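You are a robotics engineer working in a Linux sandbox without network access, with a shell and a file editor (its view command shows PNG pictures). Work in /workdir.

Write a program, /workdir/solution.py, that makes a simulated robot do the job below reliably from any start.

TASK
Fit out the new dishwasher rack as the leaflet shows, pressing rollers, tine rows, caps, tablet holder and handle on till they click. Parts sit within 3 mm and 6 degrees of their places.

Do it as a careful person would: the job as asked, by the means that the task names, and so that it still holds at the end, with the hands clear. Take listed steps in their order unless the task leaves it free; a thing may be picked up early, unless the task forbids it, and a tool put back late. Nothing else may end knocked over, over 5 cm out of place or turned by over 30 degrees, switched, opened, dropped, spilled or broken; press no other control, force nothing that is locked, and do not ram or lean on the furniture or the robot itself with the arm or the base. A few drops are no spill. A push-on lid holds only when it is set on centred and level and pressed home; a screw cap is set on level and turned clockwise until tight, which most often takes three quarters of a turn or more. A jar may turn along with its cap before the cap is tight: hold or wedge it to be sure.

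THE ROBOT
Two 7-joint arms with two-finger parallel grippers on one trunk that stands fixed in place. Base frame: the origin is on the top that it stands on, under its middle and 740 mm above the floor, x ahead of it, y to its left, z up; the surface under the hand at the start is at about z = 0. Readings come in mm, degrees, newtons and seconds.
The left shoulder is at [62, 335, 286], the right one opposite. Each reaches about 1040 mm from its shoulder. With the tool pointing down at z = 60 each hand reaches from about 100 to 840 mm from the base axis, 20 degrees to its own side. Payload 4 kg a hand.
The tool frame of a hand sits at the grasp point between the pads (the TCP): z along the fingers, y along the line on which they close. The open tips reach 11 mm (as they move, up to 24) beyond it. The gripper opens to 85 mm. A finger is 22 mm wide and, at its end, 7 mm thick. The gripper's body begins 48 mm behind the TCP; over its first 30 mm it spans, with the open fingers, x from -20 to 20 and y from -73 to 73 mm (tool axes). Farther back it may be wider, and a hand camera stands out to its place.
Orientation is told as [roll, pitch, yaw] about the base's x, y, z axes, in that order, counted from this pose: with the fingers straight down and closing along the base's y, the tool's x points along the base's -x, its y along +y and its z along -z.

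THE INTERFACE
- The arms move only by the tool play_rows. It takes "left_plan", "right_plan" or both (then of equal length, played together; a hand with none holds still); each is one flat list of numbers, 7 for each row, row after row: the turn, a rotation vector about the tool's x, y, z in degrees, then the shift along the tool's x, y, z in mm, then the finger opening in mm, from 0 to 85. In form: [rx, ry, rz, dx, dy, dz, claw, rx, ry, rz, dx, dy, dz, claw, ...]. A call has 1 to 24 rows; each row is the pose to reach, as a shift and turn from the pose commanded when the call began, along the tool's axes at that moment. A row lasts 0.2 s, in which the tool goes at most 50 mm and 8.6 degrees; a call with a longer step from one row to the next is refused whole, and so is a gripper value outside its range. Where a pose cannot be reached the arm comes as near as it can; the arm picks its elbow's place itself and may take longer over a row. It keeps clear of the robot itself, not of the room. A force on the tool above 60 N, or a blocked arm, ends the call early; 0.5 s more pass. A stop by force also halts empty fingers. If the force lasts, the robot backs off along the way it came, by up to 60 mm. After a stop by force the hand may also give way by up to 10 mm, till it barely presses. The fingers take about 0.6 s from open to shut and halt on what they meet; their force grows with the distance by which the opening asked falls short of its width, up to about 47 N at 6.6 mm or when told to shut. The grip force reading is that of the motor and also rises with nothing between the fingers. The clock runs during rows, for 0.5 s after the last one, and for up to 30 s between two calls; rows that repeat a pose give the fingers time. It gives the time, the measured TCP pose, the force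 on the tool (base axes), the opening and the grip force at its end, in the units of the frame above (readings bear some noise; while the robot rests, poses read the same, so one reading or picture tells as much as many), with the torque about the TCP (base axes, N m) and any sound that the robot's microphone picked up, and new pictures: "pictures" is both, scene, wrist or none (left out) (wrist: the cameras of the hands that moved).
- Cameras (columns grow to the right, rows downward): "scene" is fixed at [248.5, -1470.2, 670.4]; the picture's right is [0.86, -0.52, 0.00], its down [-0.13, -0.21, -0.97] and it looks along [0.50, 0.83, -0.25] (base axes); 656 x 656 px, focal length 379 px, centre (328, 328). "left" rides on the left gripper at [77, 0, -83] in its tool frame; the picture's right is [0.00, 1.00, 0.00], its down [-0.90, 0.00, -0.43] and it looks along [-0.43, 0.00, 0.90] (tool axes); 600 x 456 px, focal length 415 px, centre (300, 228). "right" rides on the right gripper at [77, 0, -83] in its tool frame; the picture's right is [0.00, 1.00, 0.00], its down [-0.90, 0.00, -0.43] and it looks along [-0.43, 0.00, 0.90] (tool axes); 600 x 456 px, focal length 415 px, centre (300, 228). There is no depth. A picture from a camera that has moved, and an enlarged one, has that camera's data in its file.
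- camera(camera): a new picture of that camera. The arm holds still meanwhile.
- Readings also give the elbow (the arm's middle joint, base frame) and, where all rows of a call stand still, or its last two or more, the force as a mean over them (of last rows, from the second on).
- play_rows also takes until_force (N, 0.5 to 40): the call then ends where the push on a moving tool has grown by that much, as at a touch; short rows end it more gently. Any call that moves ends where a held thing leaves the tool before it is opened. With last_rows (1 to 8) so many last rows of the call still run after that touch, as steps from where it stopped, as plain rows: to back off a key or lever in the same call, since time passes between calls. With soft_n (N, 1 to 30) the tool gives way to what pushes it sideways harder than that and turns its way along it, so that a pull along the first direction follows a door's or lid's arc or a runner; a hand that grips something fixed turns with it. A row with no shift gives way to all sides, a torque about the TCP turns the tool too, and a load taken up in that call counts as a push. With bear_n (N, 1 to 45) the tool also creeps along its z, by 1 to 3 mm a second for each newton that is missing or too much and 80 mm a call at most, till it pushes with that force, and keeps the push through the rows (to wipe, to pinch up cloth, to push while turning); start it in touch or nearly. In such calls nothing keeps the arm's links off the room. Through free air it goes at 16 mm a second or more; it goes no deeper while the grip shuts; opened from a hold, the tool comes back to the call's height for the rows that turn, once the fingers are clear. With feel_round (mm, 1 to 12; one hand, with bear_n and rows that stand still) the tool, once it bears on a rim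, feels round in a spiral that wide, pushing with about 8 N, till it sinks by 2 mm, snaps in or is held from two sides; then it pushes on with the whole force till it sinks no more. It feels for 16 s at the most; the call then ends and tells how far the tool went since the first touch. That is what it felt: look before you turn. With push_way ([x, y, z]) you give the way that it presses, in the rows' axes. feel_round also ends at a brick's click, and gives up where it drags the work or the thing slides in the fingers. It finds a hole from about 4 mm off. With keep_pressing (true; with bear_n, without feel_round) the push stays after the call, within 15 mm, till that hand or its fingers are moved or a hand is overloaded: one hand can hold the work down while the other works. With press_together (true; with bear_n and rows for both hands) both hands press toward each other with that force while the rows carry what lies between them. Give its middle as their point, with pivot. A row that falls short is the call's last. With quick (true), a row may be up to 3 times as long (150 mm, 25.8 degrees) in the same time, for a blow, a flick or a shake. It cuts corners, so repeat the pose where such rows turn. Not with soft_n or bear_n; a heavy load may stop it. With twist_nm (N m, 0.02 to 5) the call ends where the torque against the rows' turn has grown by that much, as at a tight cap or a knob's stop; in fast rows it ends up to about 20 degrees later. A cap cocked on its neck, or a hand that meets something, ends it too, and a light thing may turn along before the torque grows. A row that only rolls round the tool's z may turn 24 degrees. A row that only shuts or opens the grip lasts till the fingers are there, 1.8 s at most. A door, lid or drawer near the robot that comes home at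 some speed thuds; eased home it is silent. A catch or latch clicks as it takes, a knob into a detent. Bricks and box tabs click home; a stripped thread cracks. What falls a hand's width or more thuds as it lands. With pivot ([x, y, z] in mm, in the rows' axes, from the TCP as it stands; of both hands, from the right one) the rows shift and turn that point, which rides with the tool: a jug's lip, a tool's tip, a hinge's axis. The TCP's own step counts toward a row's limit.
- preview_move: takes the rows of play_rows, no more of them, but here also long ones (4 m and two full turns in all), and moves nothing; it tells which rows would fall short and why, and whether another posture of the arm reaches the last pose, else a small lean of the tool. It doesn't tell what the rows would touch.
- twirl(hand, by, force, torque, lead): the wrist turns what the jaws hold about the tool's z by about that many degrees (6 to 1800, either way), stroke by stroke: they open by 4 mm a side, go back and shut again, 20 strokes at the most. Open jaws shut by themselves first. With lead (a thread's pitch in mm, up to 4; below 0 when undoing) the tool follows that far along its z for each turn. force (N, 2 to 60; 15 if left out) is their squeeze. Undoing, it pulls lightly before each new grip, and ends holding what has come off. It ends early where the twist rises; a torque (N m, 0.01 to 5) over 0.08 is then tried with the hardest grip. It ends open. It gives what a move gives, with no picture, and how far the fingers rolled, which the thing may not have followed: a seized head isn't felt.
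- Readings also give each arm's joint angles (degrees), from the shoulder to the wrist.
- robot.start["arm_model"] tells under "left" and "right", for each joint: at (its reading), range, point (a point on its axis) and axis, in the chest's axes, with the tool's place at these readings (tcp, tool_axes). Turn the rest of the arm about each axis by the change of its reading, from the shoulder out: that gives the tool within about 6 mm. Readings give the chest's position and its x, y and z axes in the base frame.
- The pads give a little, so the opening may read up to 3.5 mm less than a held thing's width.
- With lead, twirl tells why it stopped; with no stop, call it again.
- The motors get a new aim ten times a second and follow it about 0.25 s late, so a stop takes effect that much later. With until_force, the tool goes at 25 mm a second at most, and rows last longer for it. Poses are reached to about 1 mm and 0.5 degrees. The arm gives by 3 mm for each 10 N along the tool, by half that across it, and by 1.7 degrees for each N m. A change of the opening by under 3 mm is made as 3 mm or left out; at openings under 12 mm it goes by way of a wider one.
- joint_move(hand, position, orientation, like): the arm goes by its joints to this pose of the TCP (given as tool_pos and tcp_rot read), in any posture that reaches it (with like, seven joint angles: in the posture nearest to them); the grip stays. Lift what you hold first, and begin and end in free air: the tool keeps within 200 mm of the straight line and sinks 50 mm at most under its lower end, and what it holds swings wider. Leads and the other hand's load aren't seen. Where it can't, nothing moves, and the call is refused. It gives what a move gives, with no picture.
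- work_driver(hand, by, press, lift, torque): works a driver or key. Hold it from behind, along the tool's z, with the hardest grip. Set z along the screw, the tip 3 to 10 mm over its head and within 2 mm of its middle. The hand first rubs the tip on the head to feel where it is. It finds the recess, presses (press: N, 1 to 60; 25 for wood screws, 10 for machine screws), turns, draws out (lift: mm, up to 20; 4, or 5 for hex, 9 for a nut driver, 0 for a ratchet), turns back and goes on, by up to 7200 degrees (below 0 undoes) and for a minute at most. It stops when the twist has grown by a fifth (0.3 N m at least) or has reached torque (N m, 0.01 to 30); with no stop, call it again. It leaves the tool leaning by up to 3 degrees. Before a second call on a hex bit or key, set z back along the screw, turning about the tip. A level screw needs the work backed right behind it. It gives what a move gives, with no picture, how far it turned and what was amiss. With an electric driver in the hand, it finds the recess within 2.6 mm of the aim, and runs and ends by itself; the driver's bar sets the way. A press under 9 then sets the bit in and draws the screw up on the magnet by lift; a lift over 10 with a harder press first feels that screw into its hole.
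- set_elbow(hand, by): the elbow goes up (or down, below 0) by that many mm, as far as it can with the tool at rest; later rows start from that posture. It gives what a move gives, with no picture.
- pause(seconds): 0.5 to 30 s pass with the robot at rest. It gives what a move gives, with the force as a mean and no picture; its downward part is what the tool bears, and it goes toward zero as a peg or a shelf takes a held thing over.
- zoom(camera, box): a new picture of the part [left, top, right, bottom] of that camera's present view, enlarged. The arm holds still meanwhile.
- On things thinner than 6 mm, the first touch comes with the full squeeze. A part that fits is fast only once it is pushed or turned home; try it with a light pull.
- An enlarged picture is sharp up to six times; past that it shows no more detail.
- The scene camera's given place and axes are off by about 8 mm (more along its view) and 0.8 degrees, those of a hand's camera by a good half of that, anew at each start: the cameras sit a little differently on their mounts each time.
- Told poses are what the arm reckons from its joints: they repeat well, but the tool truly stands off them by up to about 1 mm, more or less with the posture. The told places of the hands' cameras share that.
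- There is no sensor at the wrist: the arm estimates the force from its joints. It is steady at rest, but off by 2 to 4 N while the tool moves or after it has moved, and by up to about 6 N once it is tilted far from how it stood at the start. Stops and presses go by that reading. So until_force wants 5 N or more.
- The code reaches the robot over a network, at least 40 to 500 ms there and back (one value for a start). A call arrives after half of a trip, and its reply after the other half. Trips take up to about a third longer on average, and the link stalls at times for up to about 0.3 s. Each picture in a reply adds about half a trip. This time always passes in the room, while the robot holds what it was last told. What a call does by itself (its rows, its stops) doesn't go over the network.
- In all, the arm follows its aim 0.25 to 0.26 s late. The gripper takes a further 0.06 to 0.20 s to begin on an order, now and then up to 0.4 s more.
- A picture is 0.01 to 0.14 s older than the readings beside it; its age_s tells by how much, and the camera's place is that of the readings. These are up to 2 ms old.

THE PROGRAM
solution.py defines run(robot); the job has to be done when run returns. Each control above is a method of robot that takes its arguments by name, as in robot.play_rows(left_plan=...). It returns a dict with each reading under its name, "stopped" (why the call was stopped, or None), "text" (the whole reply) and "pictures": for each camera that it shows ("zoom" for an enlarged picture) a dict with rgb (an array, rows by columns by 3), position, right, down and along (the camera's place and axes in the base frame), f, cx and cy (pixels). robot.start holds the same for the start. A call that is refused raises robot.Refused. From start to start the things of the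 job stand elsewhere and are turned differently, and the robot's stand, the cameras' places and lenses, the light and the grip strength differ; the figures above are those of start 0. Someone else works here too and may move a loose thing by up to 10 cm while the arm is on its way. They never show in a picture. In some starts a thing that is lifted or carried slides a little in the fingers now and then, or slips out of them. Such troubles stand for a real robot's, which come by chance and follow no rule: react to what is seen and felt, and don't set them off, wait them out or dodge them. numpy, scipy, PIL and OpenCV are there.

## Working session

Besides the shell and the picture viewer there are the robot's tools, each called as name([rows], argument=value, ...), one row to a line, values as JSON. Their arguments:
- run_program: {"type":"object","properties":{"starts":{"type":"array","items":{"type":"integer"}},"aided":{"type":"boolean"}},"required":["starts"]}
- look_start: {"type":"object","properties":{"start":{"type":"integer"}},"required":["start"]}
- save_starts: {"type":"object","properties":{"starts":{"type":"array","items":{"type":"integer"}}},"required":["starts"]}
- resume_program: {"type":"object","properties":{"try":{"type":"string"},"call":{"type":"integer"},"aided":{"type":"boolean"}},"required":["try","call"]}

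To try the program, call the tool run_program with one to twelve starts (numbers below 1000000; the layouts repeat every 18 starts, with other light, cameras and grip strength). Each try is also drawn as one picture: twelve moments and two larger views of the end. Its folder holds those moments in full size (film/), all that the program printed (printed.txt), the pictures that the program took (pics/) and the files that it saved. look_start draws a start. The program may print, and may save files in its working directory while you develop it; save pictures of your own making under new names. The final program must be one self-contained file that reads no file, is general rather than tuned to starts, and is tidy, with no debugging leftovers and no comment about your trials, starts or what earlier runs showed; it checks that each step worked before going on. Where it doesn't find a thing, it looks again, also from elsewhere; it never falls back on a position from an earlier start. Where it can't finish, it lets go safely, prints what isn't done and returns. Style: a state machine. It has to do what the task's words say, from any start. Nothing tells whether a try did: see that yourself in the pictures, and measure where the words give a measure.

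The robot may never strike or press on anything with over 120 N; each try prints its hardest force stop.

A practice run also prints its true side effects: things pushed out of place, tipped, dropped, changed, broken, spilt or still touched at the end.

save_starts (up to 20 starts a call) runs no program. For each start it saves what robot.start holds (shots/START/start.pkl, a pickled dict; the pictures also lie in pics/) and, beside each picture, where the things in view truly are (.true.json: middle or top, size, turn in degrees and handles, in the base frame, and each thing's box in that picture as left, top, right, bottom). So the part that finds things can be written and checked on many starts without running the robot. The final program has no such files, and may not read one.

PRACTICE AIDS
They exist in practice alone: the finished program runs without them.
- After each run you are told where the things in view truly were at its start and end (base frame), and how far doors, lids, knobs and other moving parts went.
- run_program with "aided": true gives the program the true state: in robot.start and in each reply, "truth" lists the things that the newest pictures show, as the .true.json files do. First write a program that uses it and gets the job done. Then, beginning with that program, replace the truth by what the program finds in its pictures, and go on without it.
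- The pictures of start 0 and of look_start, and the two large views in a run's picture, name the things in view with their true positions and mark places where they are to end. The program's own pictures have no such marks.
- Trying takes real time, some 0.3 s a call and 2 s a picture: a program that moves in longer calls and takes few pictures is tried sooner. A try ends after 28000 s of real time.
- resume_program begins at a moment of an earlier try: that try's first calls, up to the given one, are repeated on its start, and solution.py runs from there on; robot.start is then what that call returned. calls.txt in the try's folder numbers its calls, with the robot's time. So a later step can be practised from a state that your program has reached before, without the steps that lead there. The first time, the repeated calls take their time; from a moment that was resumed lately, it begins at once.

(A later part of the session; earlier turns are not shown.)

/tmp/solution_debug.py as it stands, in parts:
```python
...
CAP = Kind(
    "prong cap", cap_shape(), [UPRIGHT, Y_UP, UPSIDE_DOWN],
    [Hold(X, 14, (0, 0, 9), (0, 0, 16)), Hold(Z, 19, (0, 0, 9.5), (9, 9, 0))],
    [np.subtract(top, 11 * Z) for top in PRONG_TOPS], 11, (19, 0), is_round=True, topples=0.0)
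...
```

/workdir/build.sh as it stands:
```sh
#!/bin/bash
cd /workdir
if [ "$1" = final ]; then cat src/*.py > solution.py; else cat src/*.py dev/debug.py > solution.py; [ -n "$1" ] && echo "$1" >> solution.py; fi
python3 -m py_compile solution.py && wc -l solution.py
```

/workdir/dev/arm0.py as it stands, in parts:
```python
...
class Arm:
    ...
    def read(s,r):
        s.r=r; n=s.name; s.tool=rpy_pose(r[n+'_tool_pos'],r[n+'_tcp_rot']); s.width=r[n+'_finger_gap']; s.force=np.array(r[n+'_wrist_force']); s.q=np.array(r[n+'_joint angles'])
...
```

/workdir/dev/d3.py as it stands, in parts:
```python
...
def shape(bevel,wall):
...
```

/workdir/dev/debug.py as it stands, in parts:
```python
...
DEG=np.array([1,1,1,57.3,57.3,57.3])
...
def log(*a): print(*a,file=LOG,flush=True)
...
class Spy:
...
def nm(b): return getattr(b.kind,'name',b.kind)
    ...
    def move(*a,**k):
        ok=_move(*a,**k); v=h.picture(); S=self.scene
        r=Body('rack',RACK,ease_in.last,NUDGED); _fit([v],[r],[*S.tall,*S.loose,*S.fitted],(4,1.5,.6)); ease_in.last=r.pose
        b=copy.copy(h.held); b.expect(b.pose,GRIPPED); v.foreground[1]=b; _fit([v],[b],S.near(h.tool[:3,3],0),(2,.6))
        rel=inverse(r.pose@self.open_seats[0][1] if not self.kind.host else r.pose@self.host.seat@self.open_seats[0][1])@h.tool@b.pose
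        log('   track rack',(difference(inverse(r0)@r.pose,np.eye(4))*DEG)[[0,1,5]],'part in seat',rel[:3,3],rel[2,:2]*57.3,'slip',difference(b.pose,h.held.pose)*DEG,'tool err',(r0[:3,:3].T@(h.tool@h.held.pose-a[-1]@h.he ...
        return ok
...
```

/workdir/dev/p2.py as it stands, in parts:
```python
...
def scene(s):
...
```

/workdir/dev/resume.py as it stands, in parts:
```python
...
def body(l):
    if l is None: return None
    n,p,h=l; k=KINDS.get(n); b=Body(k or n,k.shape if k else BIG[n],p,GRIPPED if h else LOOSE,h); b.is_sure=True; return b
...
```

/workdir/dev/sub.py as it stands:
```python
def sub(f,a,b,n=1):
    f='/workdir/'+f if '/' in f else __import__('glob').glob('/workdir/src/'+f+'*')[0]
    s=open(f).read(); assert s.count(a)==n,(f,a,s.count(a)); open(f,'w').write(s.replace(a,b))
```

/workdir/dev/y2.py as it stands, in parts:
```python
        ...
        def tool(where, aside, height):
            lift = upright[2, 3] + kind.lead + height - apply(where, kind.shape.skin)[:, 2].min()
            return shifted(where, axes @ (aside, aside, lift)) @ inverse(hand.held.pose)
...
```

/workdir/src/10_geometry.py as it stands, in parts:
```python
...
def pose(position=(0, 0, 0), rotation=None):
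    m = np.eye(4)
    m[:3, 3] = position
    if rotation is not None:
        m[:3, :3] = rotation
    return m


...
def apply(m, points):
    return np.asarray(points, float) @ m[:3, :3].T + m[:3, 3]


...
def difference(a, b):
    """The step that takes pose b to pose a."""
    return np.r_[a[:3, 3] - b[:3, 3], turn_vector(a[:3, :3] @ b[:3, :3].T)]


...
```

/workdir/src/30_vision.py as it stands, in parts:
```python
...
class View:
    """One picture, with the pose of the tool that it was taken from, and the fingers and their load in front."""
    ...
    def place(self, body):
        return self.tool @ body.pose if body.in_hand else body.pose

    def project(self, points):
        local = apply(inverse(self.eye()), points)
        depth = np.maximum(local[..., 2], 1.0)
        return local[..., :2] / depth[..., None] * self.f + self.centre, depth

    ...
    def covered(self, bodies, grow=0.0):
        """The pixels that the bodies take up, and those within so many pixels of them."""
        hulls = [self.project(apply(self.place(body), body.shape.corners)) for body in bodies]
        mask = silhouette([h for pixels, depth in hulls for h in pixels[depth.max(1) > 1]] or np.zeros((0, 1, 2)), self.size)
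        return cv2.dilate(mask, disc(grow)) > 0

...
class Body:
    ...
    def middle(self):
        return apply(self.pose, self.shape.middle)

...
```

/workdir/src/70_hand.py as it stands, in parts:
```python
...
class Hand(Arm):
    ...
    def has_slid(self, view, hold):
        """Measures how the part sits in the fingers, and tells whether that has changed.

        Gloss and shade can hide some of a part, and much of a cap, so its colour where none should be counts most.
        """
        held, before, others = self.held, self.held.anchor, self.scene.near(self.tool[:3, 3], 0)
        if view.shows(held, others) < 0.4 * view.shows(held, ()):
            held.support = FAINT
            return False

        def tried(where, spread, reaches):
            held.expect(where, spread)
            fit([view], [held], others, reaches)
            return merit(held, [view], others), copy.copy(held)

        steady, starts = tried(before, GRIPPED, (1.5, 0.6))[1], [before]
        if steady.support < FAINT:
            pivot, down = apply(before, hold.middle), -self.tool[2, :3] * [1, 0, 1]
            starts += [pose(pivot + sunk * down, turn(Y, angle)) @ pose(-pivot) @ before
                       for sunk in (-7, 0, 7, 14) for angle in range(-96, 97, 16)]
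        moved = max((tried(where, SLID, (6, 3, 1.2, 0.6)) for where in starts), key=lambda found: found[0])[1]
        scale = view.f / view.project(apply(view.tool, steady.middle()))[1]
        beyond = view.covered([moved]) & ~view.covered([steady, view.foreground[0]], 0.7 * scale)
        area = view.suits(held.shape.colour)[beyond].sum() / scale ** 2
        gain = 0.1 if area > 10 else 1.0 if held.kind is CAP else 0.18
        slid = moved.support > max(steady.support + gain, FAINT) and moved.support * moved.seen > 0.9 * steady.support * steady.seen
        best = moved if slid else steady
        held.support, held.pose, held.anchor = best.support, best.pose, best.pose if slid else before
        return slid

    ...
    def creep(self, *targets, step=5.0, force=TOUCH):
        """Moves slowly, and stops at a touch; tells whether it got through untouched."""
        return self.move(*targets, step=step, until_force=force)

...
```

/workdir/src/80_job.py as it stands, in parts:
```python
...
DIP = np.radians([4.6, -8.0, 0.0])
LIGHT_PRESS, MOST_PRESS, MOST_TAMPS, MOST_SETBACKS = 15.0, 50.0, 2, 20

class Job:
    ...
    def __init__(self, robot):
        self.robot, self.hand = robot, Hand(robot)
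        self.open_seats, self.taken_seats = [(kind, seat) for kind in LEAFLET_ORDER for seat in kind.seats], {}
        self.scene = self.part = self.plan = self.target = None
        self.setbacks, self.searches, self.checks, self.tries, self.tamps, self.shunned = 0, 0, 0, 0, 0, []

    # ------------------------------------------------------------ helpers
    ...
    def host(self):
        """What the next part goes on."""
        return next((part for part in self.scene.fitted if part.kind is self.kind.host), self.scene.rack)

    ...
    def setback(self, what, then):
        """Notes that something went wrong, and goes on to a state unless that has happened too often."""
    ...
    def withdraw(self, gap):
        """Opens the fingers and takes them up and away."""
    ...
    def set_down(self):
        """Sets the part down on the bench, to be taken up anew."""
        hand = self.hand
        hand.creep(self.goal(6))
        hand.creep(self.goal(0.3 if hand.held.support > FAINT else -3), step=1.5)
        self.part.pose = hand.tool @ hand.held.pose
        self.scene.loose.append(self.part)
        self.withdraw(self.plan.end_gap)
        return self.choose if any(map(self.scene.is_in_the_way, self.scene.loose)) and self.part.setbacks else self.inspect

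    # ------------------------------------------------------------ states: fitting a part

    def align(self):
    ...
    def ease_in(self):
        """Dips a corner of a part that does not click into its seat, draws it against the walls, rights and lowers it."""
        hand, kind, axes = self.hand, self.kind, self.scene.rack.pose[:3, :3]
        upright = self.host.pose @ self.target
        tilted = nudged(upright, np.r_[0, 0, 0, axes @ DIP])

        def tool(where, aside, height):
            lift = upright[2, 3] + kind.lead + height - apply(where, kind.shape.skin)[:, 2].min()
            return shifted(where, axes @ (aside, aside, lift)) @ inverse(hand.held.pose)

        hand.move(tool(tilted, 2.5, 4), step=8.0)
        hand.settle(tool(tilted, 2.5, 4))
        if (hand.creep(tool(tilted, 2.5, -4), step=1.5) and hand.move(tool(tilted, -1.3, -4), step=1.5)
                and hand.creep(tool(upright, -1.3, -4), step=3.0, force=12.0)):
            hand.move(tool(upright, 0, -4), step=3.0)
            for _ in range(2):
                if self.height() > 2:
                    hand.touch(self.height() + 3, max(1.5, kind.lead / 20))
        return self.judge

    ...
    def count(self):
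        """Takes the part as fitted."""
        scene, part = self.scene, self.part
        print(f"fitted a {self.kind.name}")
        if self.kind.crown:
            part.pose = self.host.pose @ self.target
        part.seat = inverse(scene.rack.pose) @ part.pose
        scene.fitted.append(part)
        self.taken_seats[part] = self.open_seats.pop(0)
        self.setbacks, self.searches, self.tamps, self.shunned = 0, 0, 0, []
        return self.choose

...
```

```bash
cd /workdir && cat src/30_vision.py; cat dev/h4.py; cat dev/sub.py
```

```text
# ---------------------------------------------------------------- seeing

def ramp(v, low, high):
    return np.clip((v - low) / (high - low), 0, 1)


# For each colour: the ranges of log(red / green), log(green / blue) and brightness, each with soft ends.
ANY = (-999, -998, 998, 999)
COLOURS = {
    "grey": ((-0.14, -0.07, 0.06, 0.11), (-0.25, -0.15, 0.03, 0.10), (30, 60, 998, 999)),
    "white": ((-0.13, -0.06, 0.06, 0.10), (-0.12, -0.05, 0.07, 0.13), (70, 125, 998, 999)),
    "black": ((-0.14, -0.08, 0.08, 0.13), (-0.28, -0.19, 0.07, 0.11), (-2, -1, 90, 170)),
    "red": ((0.22, 0.42, 9, 10), (-0.3, -0.15, 0.19, 0.28), ANY),
    "orange": ((0.22, 0.36, 0.95, 1.1), (0.18, 0.30, 9, 10), ANY),
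    "yellow": ((-0.15, -0.03, 0.24, 0.34), (0.32, 0.48, 9, 10), ANY),
    "teal": ((-9, -8, -0.40, -0.27), (-0.2, -0.08, 0.12, 0.2), ANY),
    "blue": (ANY, (-9, -8, -0.28, -0.14), ANY),
    "green": ((-0.42, -0.32, -0.06, 0.0), (0.02, 0.08, 0.3, 0.4), ANY),
    "wood": ((0.02, 0.06, 0.32, 0.40), (0.06, 0.10, 0.42, 0.50), (60, 90, 998, 999)),
}
WOOD = np.array([172.0, 147.0, 118.0])


def likeness(rgb, colour):
    """From 0 to 1, how well each pixel suits a colour. Black may take on a tint from its surroundings."""
    red, green, blue = np.moveaxis(np.log(np.maximum(rgb, 0) + (40 if colour == "black" else 8)), -1, 0)
    suits = 1.0
    for value, (a, b, c, d) in zip((red - green, green - blue, rgb.mean(-1)), COLOURS[colour]):
        suits = suits * np.minimum(ramp(value, a, b), ramp(value, d, c))
    return suits


def on_bench(points):
    local = (points @ BENCH_AXES)[..., :2]
    return ((local > BENCH_LOW) & (local < BENCH_HIGH)).all(-1)


def silhouette(hulls, size):
    """A picture, from 0 to 1, of convex pieces that are given by their pixels."""
    canvas = np.zeros((size[1], size[0]), np.uint8)
    for hull in np.round(np.clip(hulls, -2e4, 2e4) * 16).astype(np.int32):
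        cv2.fillConvexPoly(canvas, cv2.convexHull(hull), 1, cv2.LINE_8, 4)
    return canvas.astype(np.float32)


def match_outline(evidence, stencil, blur):
    """At each place, how well the evidence fills the stencil and ends at its border: 1 is best."""
    kernel = stencil - cv2.GaussianBlur(stencil, (0, 0), blur)
    return cv2.matchTemplate(evidence, kernel / (kernel * stencil).sum(), cv2.TM_CCORR)


def hidden_from(eye, points, things):
    """Which points lie behind any of the things, each of which is a shape and its pose."""
    hidden, rays, grow = np.zeros(len(points), bool), unit(points - eye), 0.8
    for shape, place in things:
        back, middle = inverse(place), apply(place, shape.middle) - eye
        near = ~hidden & (np.linalg.norm(np.cross(rays, middle), axis=1) < shape.reach + grow)
        if near.any():
            hidden[near] = shape.shell.entries(apply(back, eye), apply(back, points[near]), -grow).min(0) < 1
    return hidden


def disc(radius):
    return cv2.getStructuringElement(cv2.MORPH_ELLIPSE, (2 * round(radius) + 1,) * 2)


class Camera:
    """The hand camera: its pose in the tool frame as told and as measured, its lens's scale and its colour cast."""

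    def __init__(self, mount):
        self.told, self.mount = mount, mount
        self.lens, self.cast = 1.0, np.ones(3, np.float32)

    def balance(self, views):
        """Takes the colour cast from the bench's wood."""
        pixels = np.vstack([view.rgb[::4, ::4].reshape(-1, 3) for view in views])
        cast = np.median(pixels[likeness(pixels, "wood") > 0.5], 0) / WOOD
        self.cast = (cast / cast.mean()).astype(np.float32)


def picture_pose(picture):
    axes = np.column_stack([picture["right"], picture["down"], picture["along"]])
    return pose(picture["position"], Rotation.from_matrix(axes).as_matrix())


class View:
    """One picture, with the pose of the tool that it was taken from, and the fingers and their load in front."""

    def __init__(self, picture, camera, gap, held=None):
        self.camera = camera
        self.told = self.tool = picture_pose(picture) @ inverse(camera.told)
        self.rgb = cv2.GaussianBlur(picture["rgb"].astype(np.float32), (0, 0), 0.7)
        self.focal, self.centre = picture["f"], np.array([picture["cx"], picture["cy"]]) - 0.5
        self.size = np.array(self.rgb.shape[1::-1])
        self.foreground = [Body("fingers", finger_shape(round(gap)), np.eye(4), in_hand=True)] + ([held] if held else [])

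    @property
    def f(self):
        return self.focal * self.camera.lens

    def eye(self):
        return self.tool @ self.camera.mount

    def place(self, body):
        return self.tool @ body.pose if body.in_hand else body.pose

    def project(self, points):
        local = apply(inverse(self.eye()), points)
        depth = np.maximum(local[..., 2], 1.0)
        return local[..., :2] / depth[..., None] * self.f + self.centre, depth

    def inside(self, pixels, border=2):
        return ((pixels > border) & (pixels < self.size - 1 - border)).all(-1)

    def rays(self, pixels):
        flat = (np.asarray(pixels, float) - self.centre) / self.f
        return np.concatenate([flat, np.ones_like(flat[..., :1])], -1) @ self.eye()[:3, :3].T

    def on_level(self, pixels, height):
        """Where the rays through these pixels meet a level plane."""
        rays, origin = self.rays(pixels), self.eye()[:3, 3]
        return origin + rays * ((height - origin[2]) / np.minimum(rays[..., 2:], -1e-3))

    def colours(self, pixels):
        """The colours, freed of the cast, at a 2-d array of pixels."""
        found = cv2.remap(self.rgb, pixels.astype(np.float32), None, cv2.INTER_LINEAR, borderMode=cv2.BORDER_REPLICATE)
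        return found / self.camera.cast

    def suits(self, colour):
        return likeness(self.rgb / self.camera.cast, colour).astype(np.float32)

    def covered(self, bodies, grow=0.0):
        """The pixels that the bodies take up, and those within so many pixels of them."""
        hulls = [self.project(apply(self.place(body), body.shape.corners)) for body in bodies]
        mask = silhouette([h for pixels, depth in hulls for h in pixels[depth.max(1) > 1]] or np.zeros((0, 1, 2)), self.size)
        return cv2.dilate(mask, disc(grow)) > 0

    def hidden(self, points, bodies):
        return hidden_from(self.eye()[:3, 3], points, [(body.shape, self.place(body)) for body in bodies])

    def shows(self, body, others):
        """The share of a body that lies in the picture with nothing before it."""
        points = apply(self.place(body), body.shape.skin[::max(1, len(body.shape.skin) // 60)])
        others = [other for other in [*others, *self.foreground] if other is not body]
        return (self.inside(self.project(points)[0]) & ~self.hidden(points, others)).mean()

    def unevenness(self, body, mark, others):
        """How uneven the light is within a mark on a body, or None if the view does not show the mark."""
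        centre, normal, radius, _ = mark
        place, ticks = self.place(body), np.linspace(-1, 1, 13)
        grid = np.array([(a, b, 1) for a in ticks for b in ticks if a * a + b * b < 1.1])
        points = apply(place, centre + radius * grid[:, :2] @ frame_along(normal)[:, :2].T)
        pixels = self.project(points)[0]
        clear = self.inside(pixels) & ~self.hidden(points, [*others, *self.foreground])
        if clear.mean() < 0.7 or unit(self.eye()[:3, 3] - apply(place, centre)) @ place[:3, :3] @ normal < 0.3:
            return None
        light = self.colours(pixels[None, clear]).sum(-1)[0]
        return (light - grid[clear] @ np.linalg.lstsq(grid[clear], light, rcond=None)[0]).std() / (light.mean() + 30)


def merit(body, views, others):
    """How well a fitted pose suits the views: by the outline, the creases, and holes and closed faces where they belong."""
    found = {True: [], False: []}
    for view, mark in itertools.product(views, body.shape.marks):
        value = view.unevenness(body, mark, others)
        found[mark[3]] += [] if value is None else [value]
    holes, faces = (np.mean(found[is_hole] or [0.08]) for is_hole in (True, False))
    return body.support * min(body.seen / 15, 1) + 0.25 * body.creases + float(np.clip(holes - faces, -0.2, 0.2))


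class Body:
    """A shape at a pose, in the base frame or in the hand. A fit holds it near its anchor, by its spread."""

    def __init__(self, kind, shape, where, spread=None, in_hand=False):
        self.kind, self.shape, self.in_hand = kind, shape, in_hand
        self.support, self.creases, self.seen = 0.0, 0.0, 0
        self.is_sure, self.is_turned, self.setbacks, self.seat = False, False, 0, None
        self.expect(where, spread)

    def expect(self, where, spread):
        self.pose = self.anchor = where
        self.spread = None if spread is None else np.r_[spread[:3], np.radians(spread[3:])]

    def middle(self):
        return apply(self.pose, self.shape.middle)

    def skin(self):
        return apply(self.pose, self.shape.skin)

    def distance(self, points):
        return self.shape.distance(apply(inverse(self.pose), points))


class Outline:
    """The edge points of a body that a view shows, and the picture's edges on the lines across them."""

    def __init__(self, view, body, others, reach):
        self.view, self.body, shape, place = view, body, body.shape, view.place(body)
        eye = apply(inverse(place), view.eye()[:3, 3])
        local, out, rim, crease = shape.edge_points(eye)
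        ray = unit(local - eye)
        dotted = np.isin(shape.piece, shape.dots)
        shown = (rim | crease) & (np.abs((ray * shape.tangent).sum(1)) < 0.95) & ~(dotted & ((ray * shape.face_a).sum(1) > -0.3))
        index = np.flatnonzero(shown & view.inside(view.project(apply(place, local))[0], 4))
        entries = shape.entries(eye, local[index], 0.15)
        entries[shape.piece[index], np.arange(len(index))] = np.inf
        index = index[entries.min(0) > 1]
        index = index[~view.hidden(apply(place, local[index]), [b for b in others if b is not body])]
        self.index, self.points = index, apply(place, local[index])
        beside = local[index] + (0.6 + 0.45 * shape.radius[index] * (shape.side[index] == 0))[:, None] * out[index]
        self.dotted = dotted[index]
        self.outer = rim[index] & np.isinf(shape.entries(eye, beside).min(0)) | self.dotted
        self.pixels, depth = view.project(self.points)
        self.scale = view.f / depth
        along, outward = (view.project(apply(place, local[index] + 0.1 * v[index]))[0] - self.pixels
                          for v in (shape.tangent, out))
        self.normal = unit(along[:, ::-1] * [1, -1])
        self.normal *= np.where((self.normal * outward).sum(1) < 0, -1, 1)[:, None]
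        self.pull = (self.normal @ view.eye()[:3, :2].T
                     - ((self.pixels - view.centre) * self.normal).sum(1)[:, None] / view.f * view.eye()[:3, 2])
        self.pull *= self.scale[:, None]
        if len(index):
            self.search(reach)

    def search(self, reach):
        """Finds the likeliest edges on each line: their offsets in pixels and their weights."""
        half = int(min(reach * np.median(self.scale), 90)) + 6
        line = self.pixels[:, None] + np.arange(-half, half + 1)[:, None] * self.normal[:, None]
        aside = 1.3 * self.normal[:, None, ::-1] * [1, -1]
        colour = sum(self.view.colours(line + k * aside) for k in (-1, 0, 1)) / 3
        level = np.sqrt(colour + 6)
        slope = np.zeros(colour.shape[:2])
        slope[:, 1:-1] = np.linalg.norm(level[:, 2:] - level[:, :-2], axis=2)
        own = np.where(self.dotted[:, None], ramp(colour.mean(2), 55, 110), likeness(colour, self.body.shape.colour))
        inner, beyond = np.maximum(np.roll(own, 2, 1), np.roll(own, 3, 1)), np.roll(own, -2, 1)
        fitting = np.where(self.outer[:, None], (0.15 + 0.85 * inner) * (1 - 0.65 * beyond), 0.02 + 0.5 * inner * beyond)
        before, after = np.roll(slope, 1, 1), np.roll(slope, -1, 1)
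        weight = slope ** 2 / (slope ** 2 + 0.3) * fitting * (slope >= before) * (slope > after)
        weight[:, :2] = weight[:, -2:] = 0
        weight *= self.view.inside(line, 1)
        offset = np.arange(-half, half + 1) + 0.5 * (after - before) / np.maximum(2 * slope - before - after, 1e-3)
        best = np.argsort(-weight, 1)[:, :5]
        self.offset, self.weight = np.take_along_axis(offset, best, 1), np.take_along_axis(weight, best, 1)

    def motion(self, centre, axes=np.eye(3)):
        """How far each point moves along its line for a step about this centre, along these axes."""
        return np.hstack([self.pull @ axes, np.cross(self.points - centre, self.pull) @ axes])

    def match(self, moved, width):
        """For points moved by so many pixels: the offset of the edge that each is drawn to, and how firmly."""
        width = np.maximum(width * self.scale, 0.8)
        share = self.weight * np.exp(-0.5 * ((self.offset - moved[:, None]) / width[:, None]) ** 2)
        total = share.sum(1)
        return (share * self.offset).sum(1) / (total + 1e-9), total / (total + 0.15) / np.maximum(width, 0.2 * self.scale) ** 2, total

    def backing(self, moved):
        """For each point of the outer outline, from 0 to 1, how plainly an edge lies there."""
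        options = [np.minimum(self.match(moved + swell, 0.35)[2][self.outer] / 0.4, 1) for swell in (-0.5, 0, 0.5)]
        return max(options, key=np.sum)

    def creases(self, moved):
        """The same for each point of the edges within the outline."""
        return np.minimum(self.match(moved, 0.35)[2][~self.outer] / 0.25, 1)


def fit(views, bodies, others=(), reaches=(3.0, 1.2, 0.6), calibrate=False):
    """Moves the bodies till their outlines lie on the pictures' edges, and notes the support that each has.

    Blur may swell or shrink a whole outline a little, which the fit allows for. With calibrate, the camera's
    mount and lens and the small errors of the arm at each view are found along with the bodies.
    """
    camera = views[0].camera
    mount, size = 6 * len(bodies), 6 * len(bodies) + (7 + 6 * len(views) if calibrate else 0)
    for reach in reaches:
        lines = []
        for v, view in enumerate(views):
            for b, body in enumerate(bodies):
                line = Outline(view, body, [*bodies, *others, *view.foreground], reach)
                if len(line.index) < 6:
                    continue
                rows, eye = np.zeros((len(line.index), size)), view.eye()
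                axes = view.tool[:3, :3] if body.in_hand else np.eye(3)
                rows[:, 6 * b:6 * b + 6] = line.motion(view.place(body)[:3, 3], axes)
                if calibrate:
                    rows[:, mount:mount + 6] = -line.motion(eye[:3, 3], view.tool[:3, :3])
                    rows[:, mount + 6 * v + 6:mount + 6 * v + 12] = -line.motion(view.tool[:3, 3])
                    rows[:, -1] = ((line.pixels - view.centre) * line.normal).sum(1)
                lines.append((line, rows))
        priors = [(difference(body.anchor, body.pose), body.spread) for body in bodies]
        if calibrate:
            priors.append((difference(camera.told, camera.mount), MOUNT_SPREAD))
            priors += [(difference(view.told, view.tool), ARM_SPREAD) for view in views]
            priors.append(([1 - camera.lens], [LENS_SPREAD]))
        home, firmness = np.concatenate([p[0] for p in priors]), np.concatenate([p[1] for p in priors]) ** -2.0
        step = np.zeros(size)
        for width in reach * np.array([0.6, 0.6, 0.45, 0.45, 0.3, 0.3, 0.2, 0.2]):
            normal, right = np.diag(firmness), firmness * home
            for line, rows in lines:
                target, firm, _ = line.match(rows @ step, width)
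                firm = firm * min(1.0, 120 / len(firm))
                swell = firm * line.outer / math.sqrt((firm * line.outer).sum() + SWELL_SPREAD ** -2)
                normal = normal + rows.T @ (rows * firm[:, None]) - np.outer(swell @ rows, swell @ rows)
                right = right + rows.T @ (firm * target) - (swell @ rows) * (swell @ target)
            step = np.linalg.solve(normal, right)
        for b, body in enumerate(bodies):
            body.pose = nudged(body.pose, step[6 * b:6 * b + 6])
            outer, inner = (np.concatenate([np.zeros(3)] + [measure(line, rows @ step) for line, rows in lines if line.body is body])
                            for measure in (Outline.backing, Outline.creases))
            body.support, body.creases, body.seen = float(outer.mean()), float(inner.mean()), len(outer) - 3
        if calibrate:
            camera.mount, camera.lens = nudged(camera.mount, step[mount:mount + 6]), camera.lens + step[-1]
            for v, view in enumerate(views):
                view.tool = nudged(view.tool, step[mount + 6 * v + 6:mount + 6 * v + 12])


LENS_SPREAD, SWELL_SPREAD = 0.01, 0.4
MOUNT_SPREAD = np.r_[4.0, 4.0, 7.0, np.radians([0.6, 0.6, 0.6])]
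ARM_SPREAD = np.r_[0.4, 0.4, 0.4, np.radians([0.06, 0.06, 0.06])]
exec(open('/workdir/dev/lib.py').read())
import re
# replays has_slid on recorded in-hand pictures; prints those where old or new says slid, or support is low
for name in sys.argv[1:]:
    run=Run(name); holds=[]; n=0
    for l in open(run.dir+'/log.txt'):
        m=re.search(r'#(\d+)',l); n=int(m.group(1)) if m else n
        m=re.search(r'plan \S+ h(\d)',l)
        if m: holds.append((n,int(m.group(1))))
    cnt=0
    for prev,r in zip(run.R,run.R[1:]):
        if r['state'] in('carry','align','judge') and r['views'] and prev['held']:
            V,S,part,held=run.load(r); v=V[0]; old=held.pose
            h=Hand.__new__(Hand); h.scene=S; h.tool=v.tool; h.held=body(prev['held']); h.held.expect(h.held.pose,GRIPPED); v.foreground.append(h.held)
            before=h.held.pose; hold=held.kind.holds[[k for c,k in holds if c<=v.n][-1]]
            slid=h.has_slid(v,hold); cnt+=1
            d0,d1=difference(old,before)*DEG,difference(h.held.pose,before)*DEG
            if slid or np.abs(d0[:3]).max()>2.5 or np.abs(d0[3:]).max()>6 or h.held.support<.45:
                print(name,v.n,r['state'],held.kind.name,'old',d0[[0,2,4]].round(1),'new',slid,d1[[0,2,4]].round(1),'%.2f'%h.held.support,flush=True)
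    print(name,cnt,'views')
def sub(f,a,b,n=1):
    f='/workdir/'+f if '/' in f else __import__('glob').glob('/workdir/src/'+f+'*')[0]
    s=open(f).read(); assert s.count(a)==n,(f,a,s.count(a)); open(f,'w').write(s.replace(a,b))
```

```bash
cd /workdir && python3 - <<'E'
exec(open('dev/sub.py').read())
sub('80','''        """Dips a corner of a part that does not click into its seat, draws it against the walls, rights and lowers it."""
        hand, kind, axes = self.hand, self.kind, self.scene.rack.pose[:3, :3]
        upright = self.host.pose @ self.target
''','''        """Dips a corner of a part that does not click into its seat, draws it toward the walls, rights and lowers it."""
        hand, kind, axes = self.hand, self.kind, self.scene.rack.pose[:3, :3]
        upright, drawn = self.host.pose @ self.target, -0.2 - 0.6 * self.tries
''')
sub('80','''hand.move(tool(tilted, -1.3, -4), step=1.5)
                and hand.creep(tool(upright, -1.3, -4), step=3.0, force=12.0)):''','''hand.move(tool(tilted, drawn, -4), step=1.5)
                and hand.creep(tool(upright, drawn, -4), step=3.0, force=12.0)):''')
sub('80','''        self.setbacks, self.searches, self.checks, self.tries, self.tamps, self.shunned = 0, 0, 0, 0, 0, []
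''','''        self.setbacks = self.searches = self.rests = self.tries = self.tamps = self.checks = 0
        self.shunned = []
''')
sub('80','''        self.setbacks, self.searches, self.tamps, self.shunned = 0, 0, 0, []
''','''        self.setbacks = self.searches = self.rests = self.tamps = 0
        self.shunned = []
''')
sub('80','''        self.withdraw(self.plan.end_gap)
        return self.choose if any(''','''        self.withdraw(self.plan.end_gap)
        self.rests += 1
        if self.rests % MOST_RESTS == 0:
            return self.setback("it gets no nearer to its seat", self.search)
        return self.choose if any(''')
sub('80','''LIGHT_PRESS, MOST_PRESS, MOST_TAMPS, MOST_SETBACKS = 15.0, 50.0, 2, 20''','''LIGHT_PRESS, MOST_PRESS = 15.0, 50.0
MOST_TAMPS, MOST_RESTS, MOST_SETBACKS = 2, 5, 20''')
sub('70','''        scale = view.f / view.project(apply(view.tool, steady.middle()))[1]
        beyond = view.covered([moved]) & ~view.covered([steady, view.foreground[0]], 0.7 * scale)
        area = view.suits(held.shape.colour)[beyond].sum() / scale ** 2
        gain = 0.1 if area > 10 else 1.0 if held.kind is CAP else 0.18
''','''        own, foreign = view.spill(moved, steady)
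        gain = 1.0 if foreign > 3 * own + 60 else 0.1 if own > 10 else 1.0 if held.kind is CAP else 0.18
''')
sub('30','''    def hidden(self, points, bodies):''','''    def spill(self, body, other):
        """Where a body reaches beyond another and the fingers: the areas, in square mm, of its own colour and of the rest."""
        scale = self.f / self.project(apply(self.place(other), other.shape.middle))[1]
        suits = self.suits(body.shape.colour)[self.covered([body]) & ~self.covered([other, self.foreground[0]], 0.7 * scale)]
        return suits.sum() / scale ** 2, (1 - suits).sum() / scale ** 2

    def hidden(self, points, bodies):''')
E
cat >> dev/debug.py <<'E'
_spill=View.spill
def spill(self,b,o):
    r=_spill(self,b,o)
    if b.support>o.support+.1: log('   SPILL',nm(b),'own %.0f foreign %.0f'%r,'sup %.2f>%.2f n %d>%d'%(o.support,b.support,o.seen,b.seen),difference(b.pose,o.pose)*DEG)
    return r
View.spill=spill
E
sed -i 's/^import re$/import re\n_spill=View.spill\ndef spill(self,b,o):\n    r=_spill(self,b,o)\n    if b.support>o.support+.1: print("   SPILL",self.n,"own %.0f foreign %.0f"%r,"sup %.2f>%.2f n %d>%d"%(o.support,b.support,o.seen,b.seen))\n    return r\nView.spill=spill/' dev/h4.py; python3 dev/h4.py 037_start105 038_start102
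```

```text
   SPILL 47 own 11 foreign 57 sup 0.54>0.68 n 70>69
037_start105 47 carry roller clip old [ 6.5 -5.   3.2] new True [ 6.5 -5.   3.2] 0.68
   SPILL 81 own 16 foreign 51 sup 0.50>0.69 n 63>62
037_start105 81 carry roller clip old [ 6.1 -5.3  2.3] new True [ 6.1 -5.3  2.3] 0.69
   SPILL 115 own 2 foreign 50 sup 0.54>0.68 n 63>62
037_start105 5 views
038_start102 7 views
```

```bash
cd /workdir && sed -i 's/foreign > 3 \* own + 60/foreign > 1.5 * own + 15/' src/70_hand.py && python3 dev/h4.py 037_start105 && ./build.sh STOP=0 && df -h /workdir | tail -1
```

```text
   SPILL 47 own 11 foreign 57 sup 0.54>0.68 n 70>69
037_start105 47 carry roller clip old [ 6.5 -5.   3.2] new False [-0.6  0.9  0. ] 0.54
   SPILL 81 own 16 foreign 51 sup 0.50>0.69 n 63>62
037_start105 81 carry roller clip old [ 6.1 -5.3  2.3] new False [-0.4  0.4  0. ] 0.50
   SPILL 115 own 2 foreign 50 sup 0.54>0.68 n 63>62
037_start105 5 views
2387 solution.py
/dev/vda        252G  2.3G   79G   3% /
```

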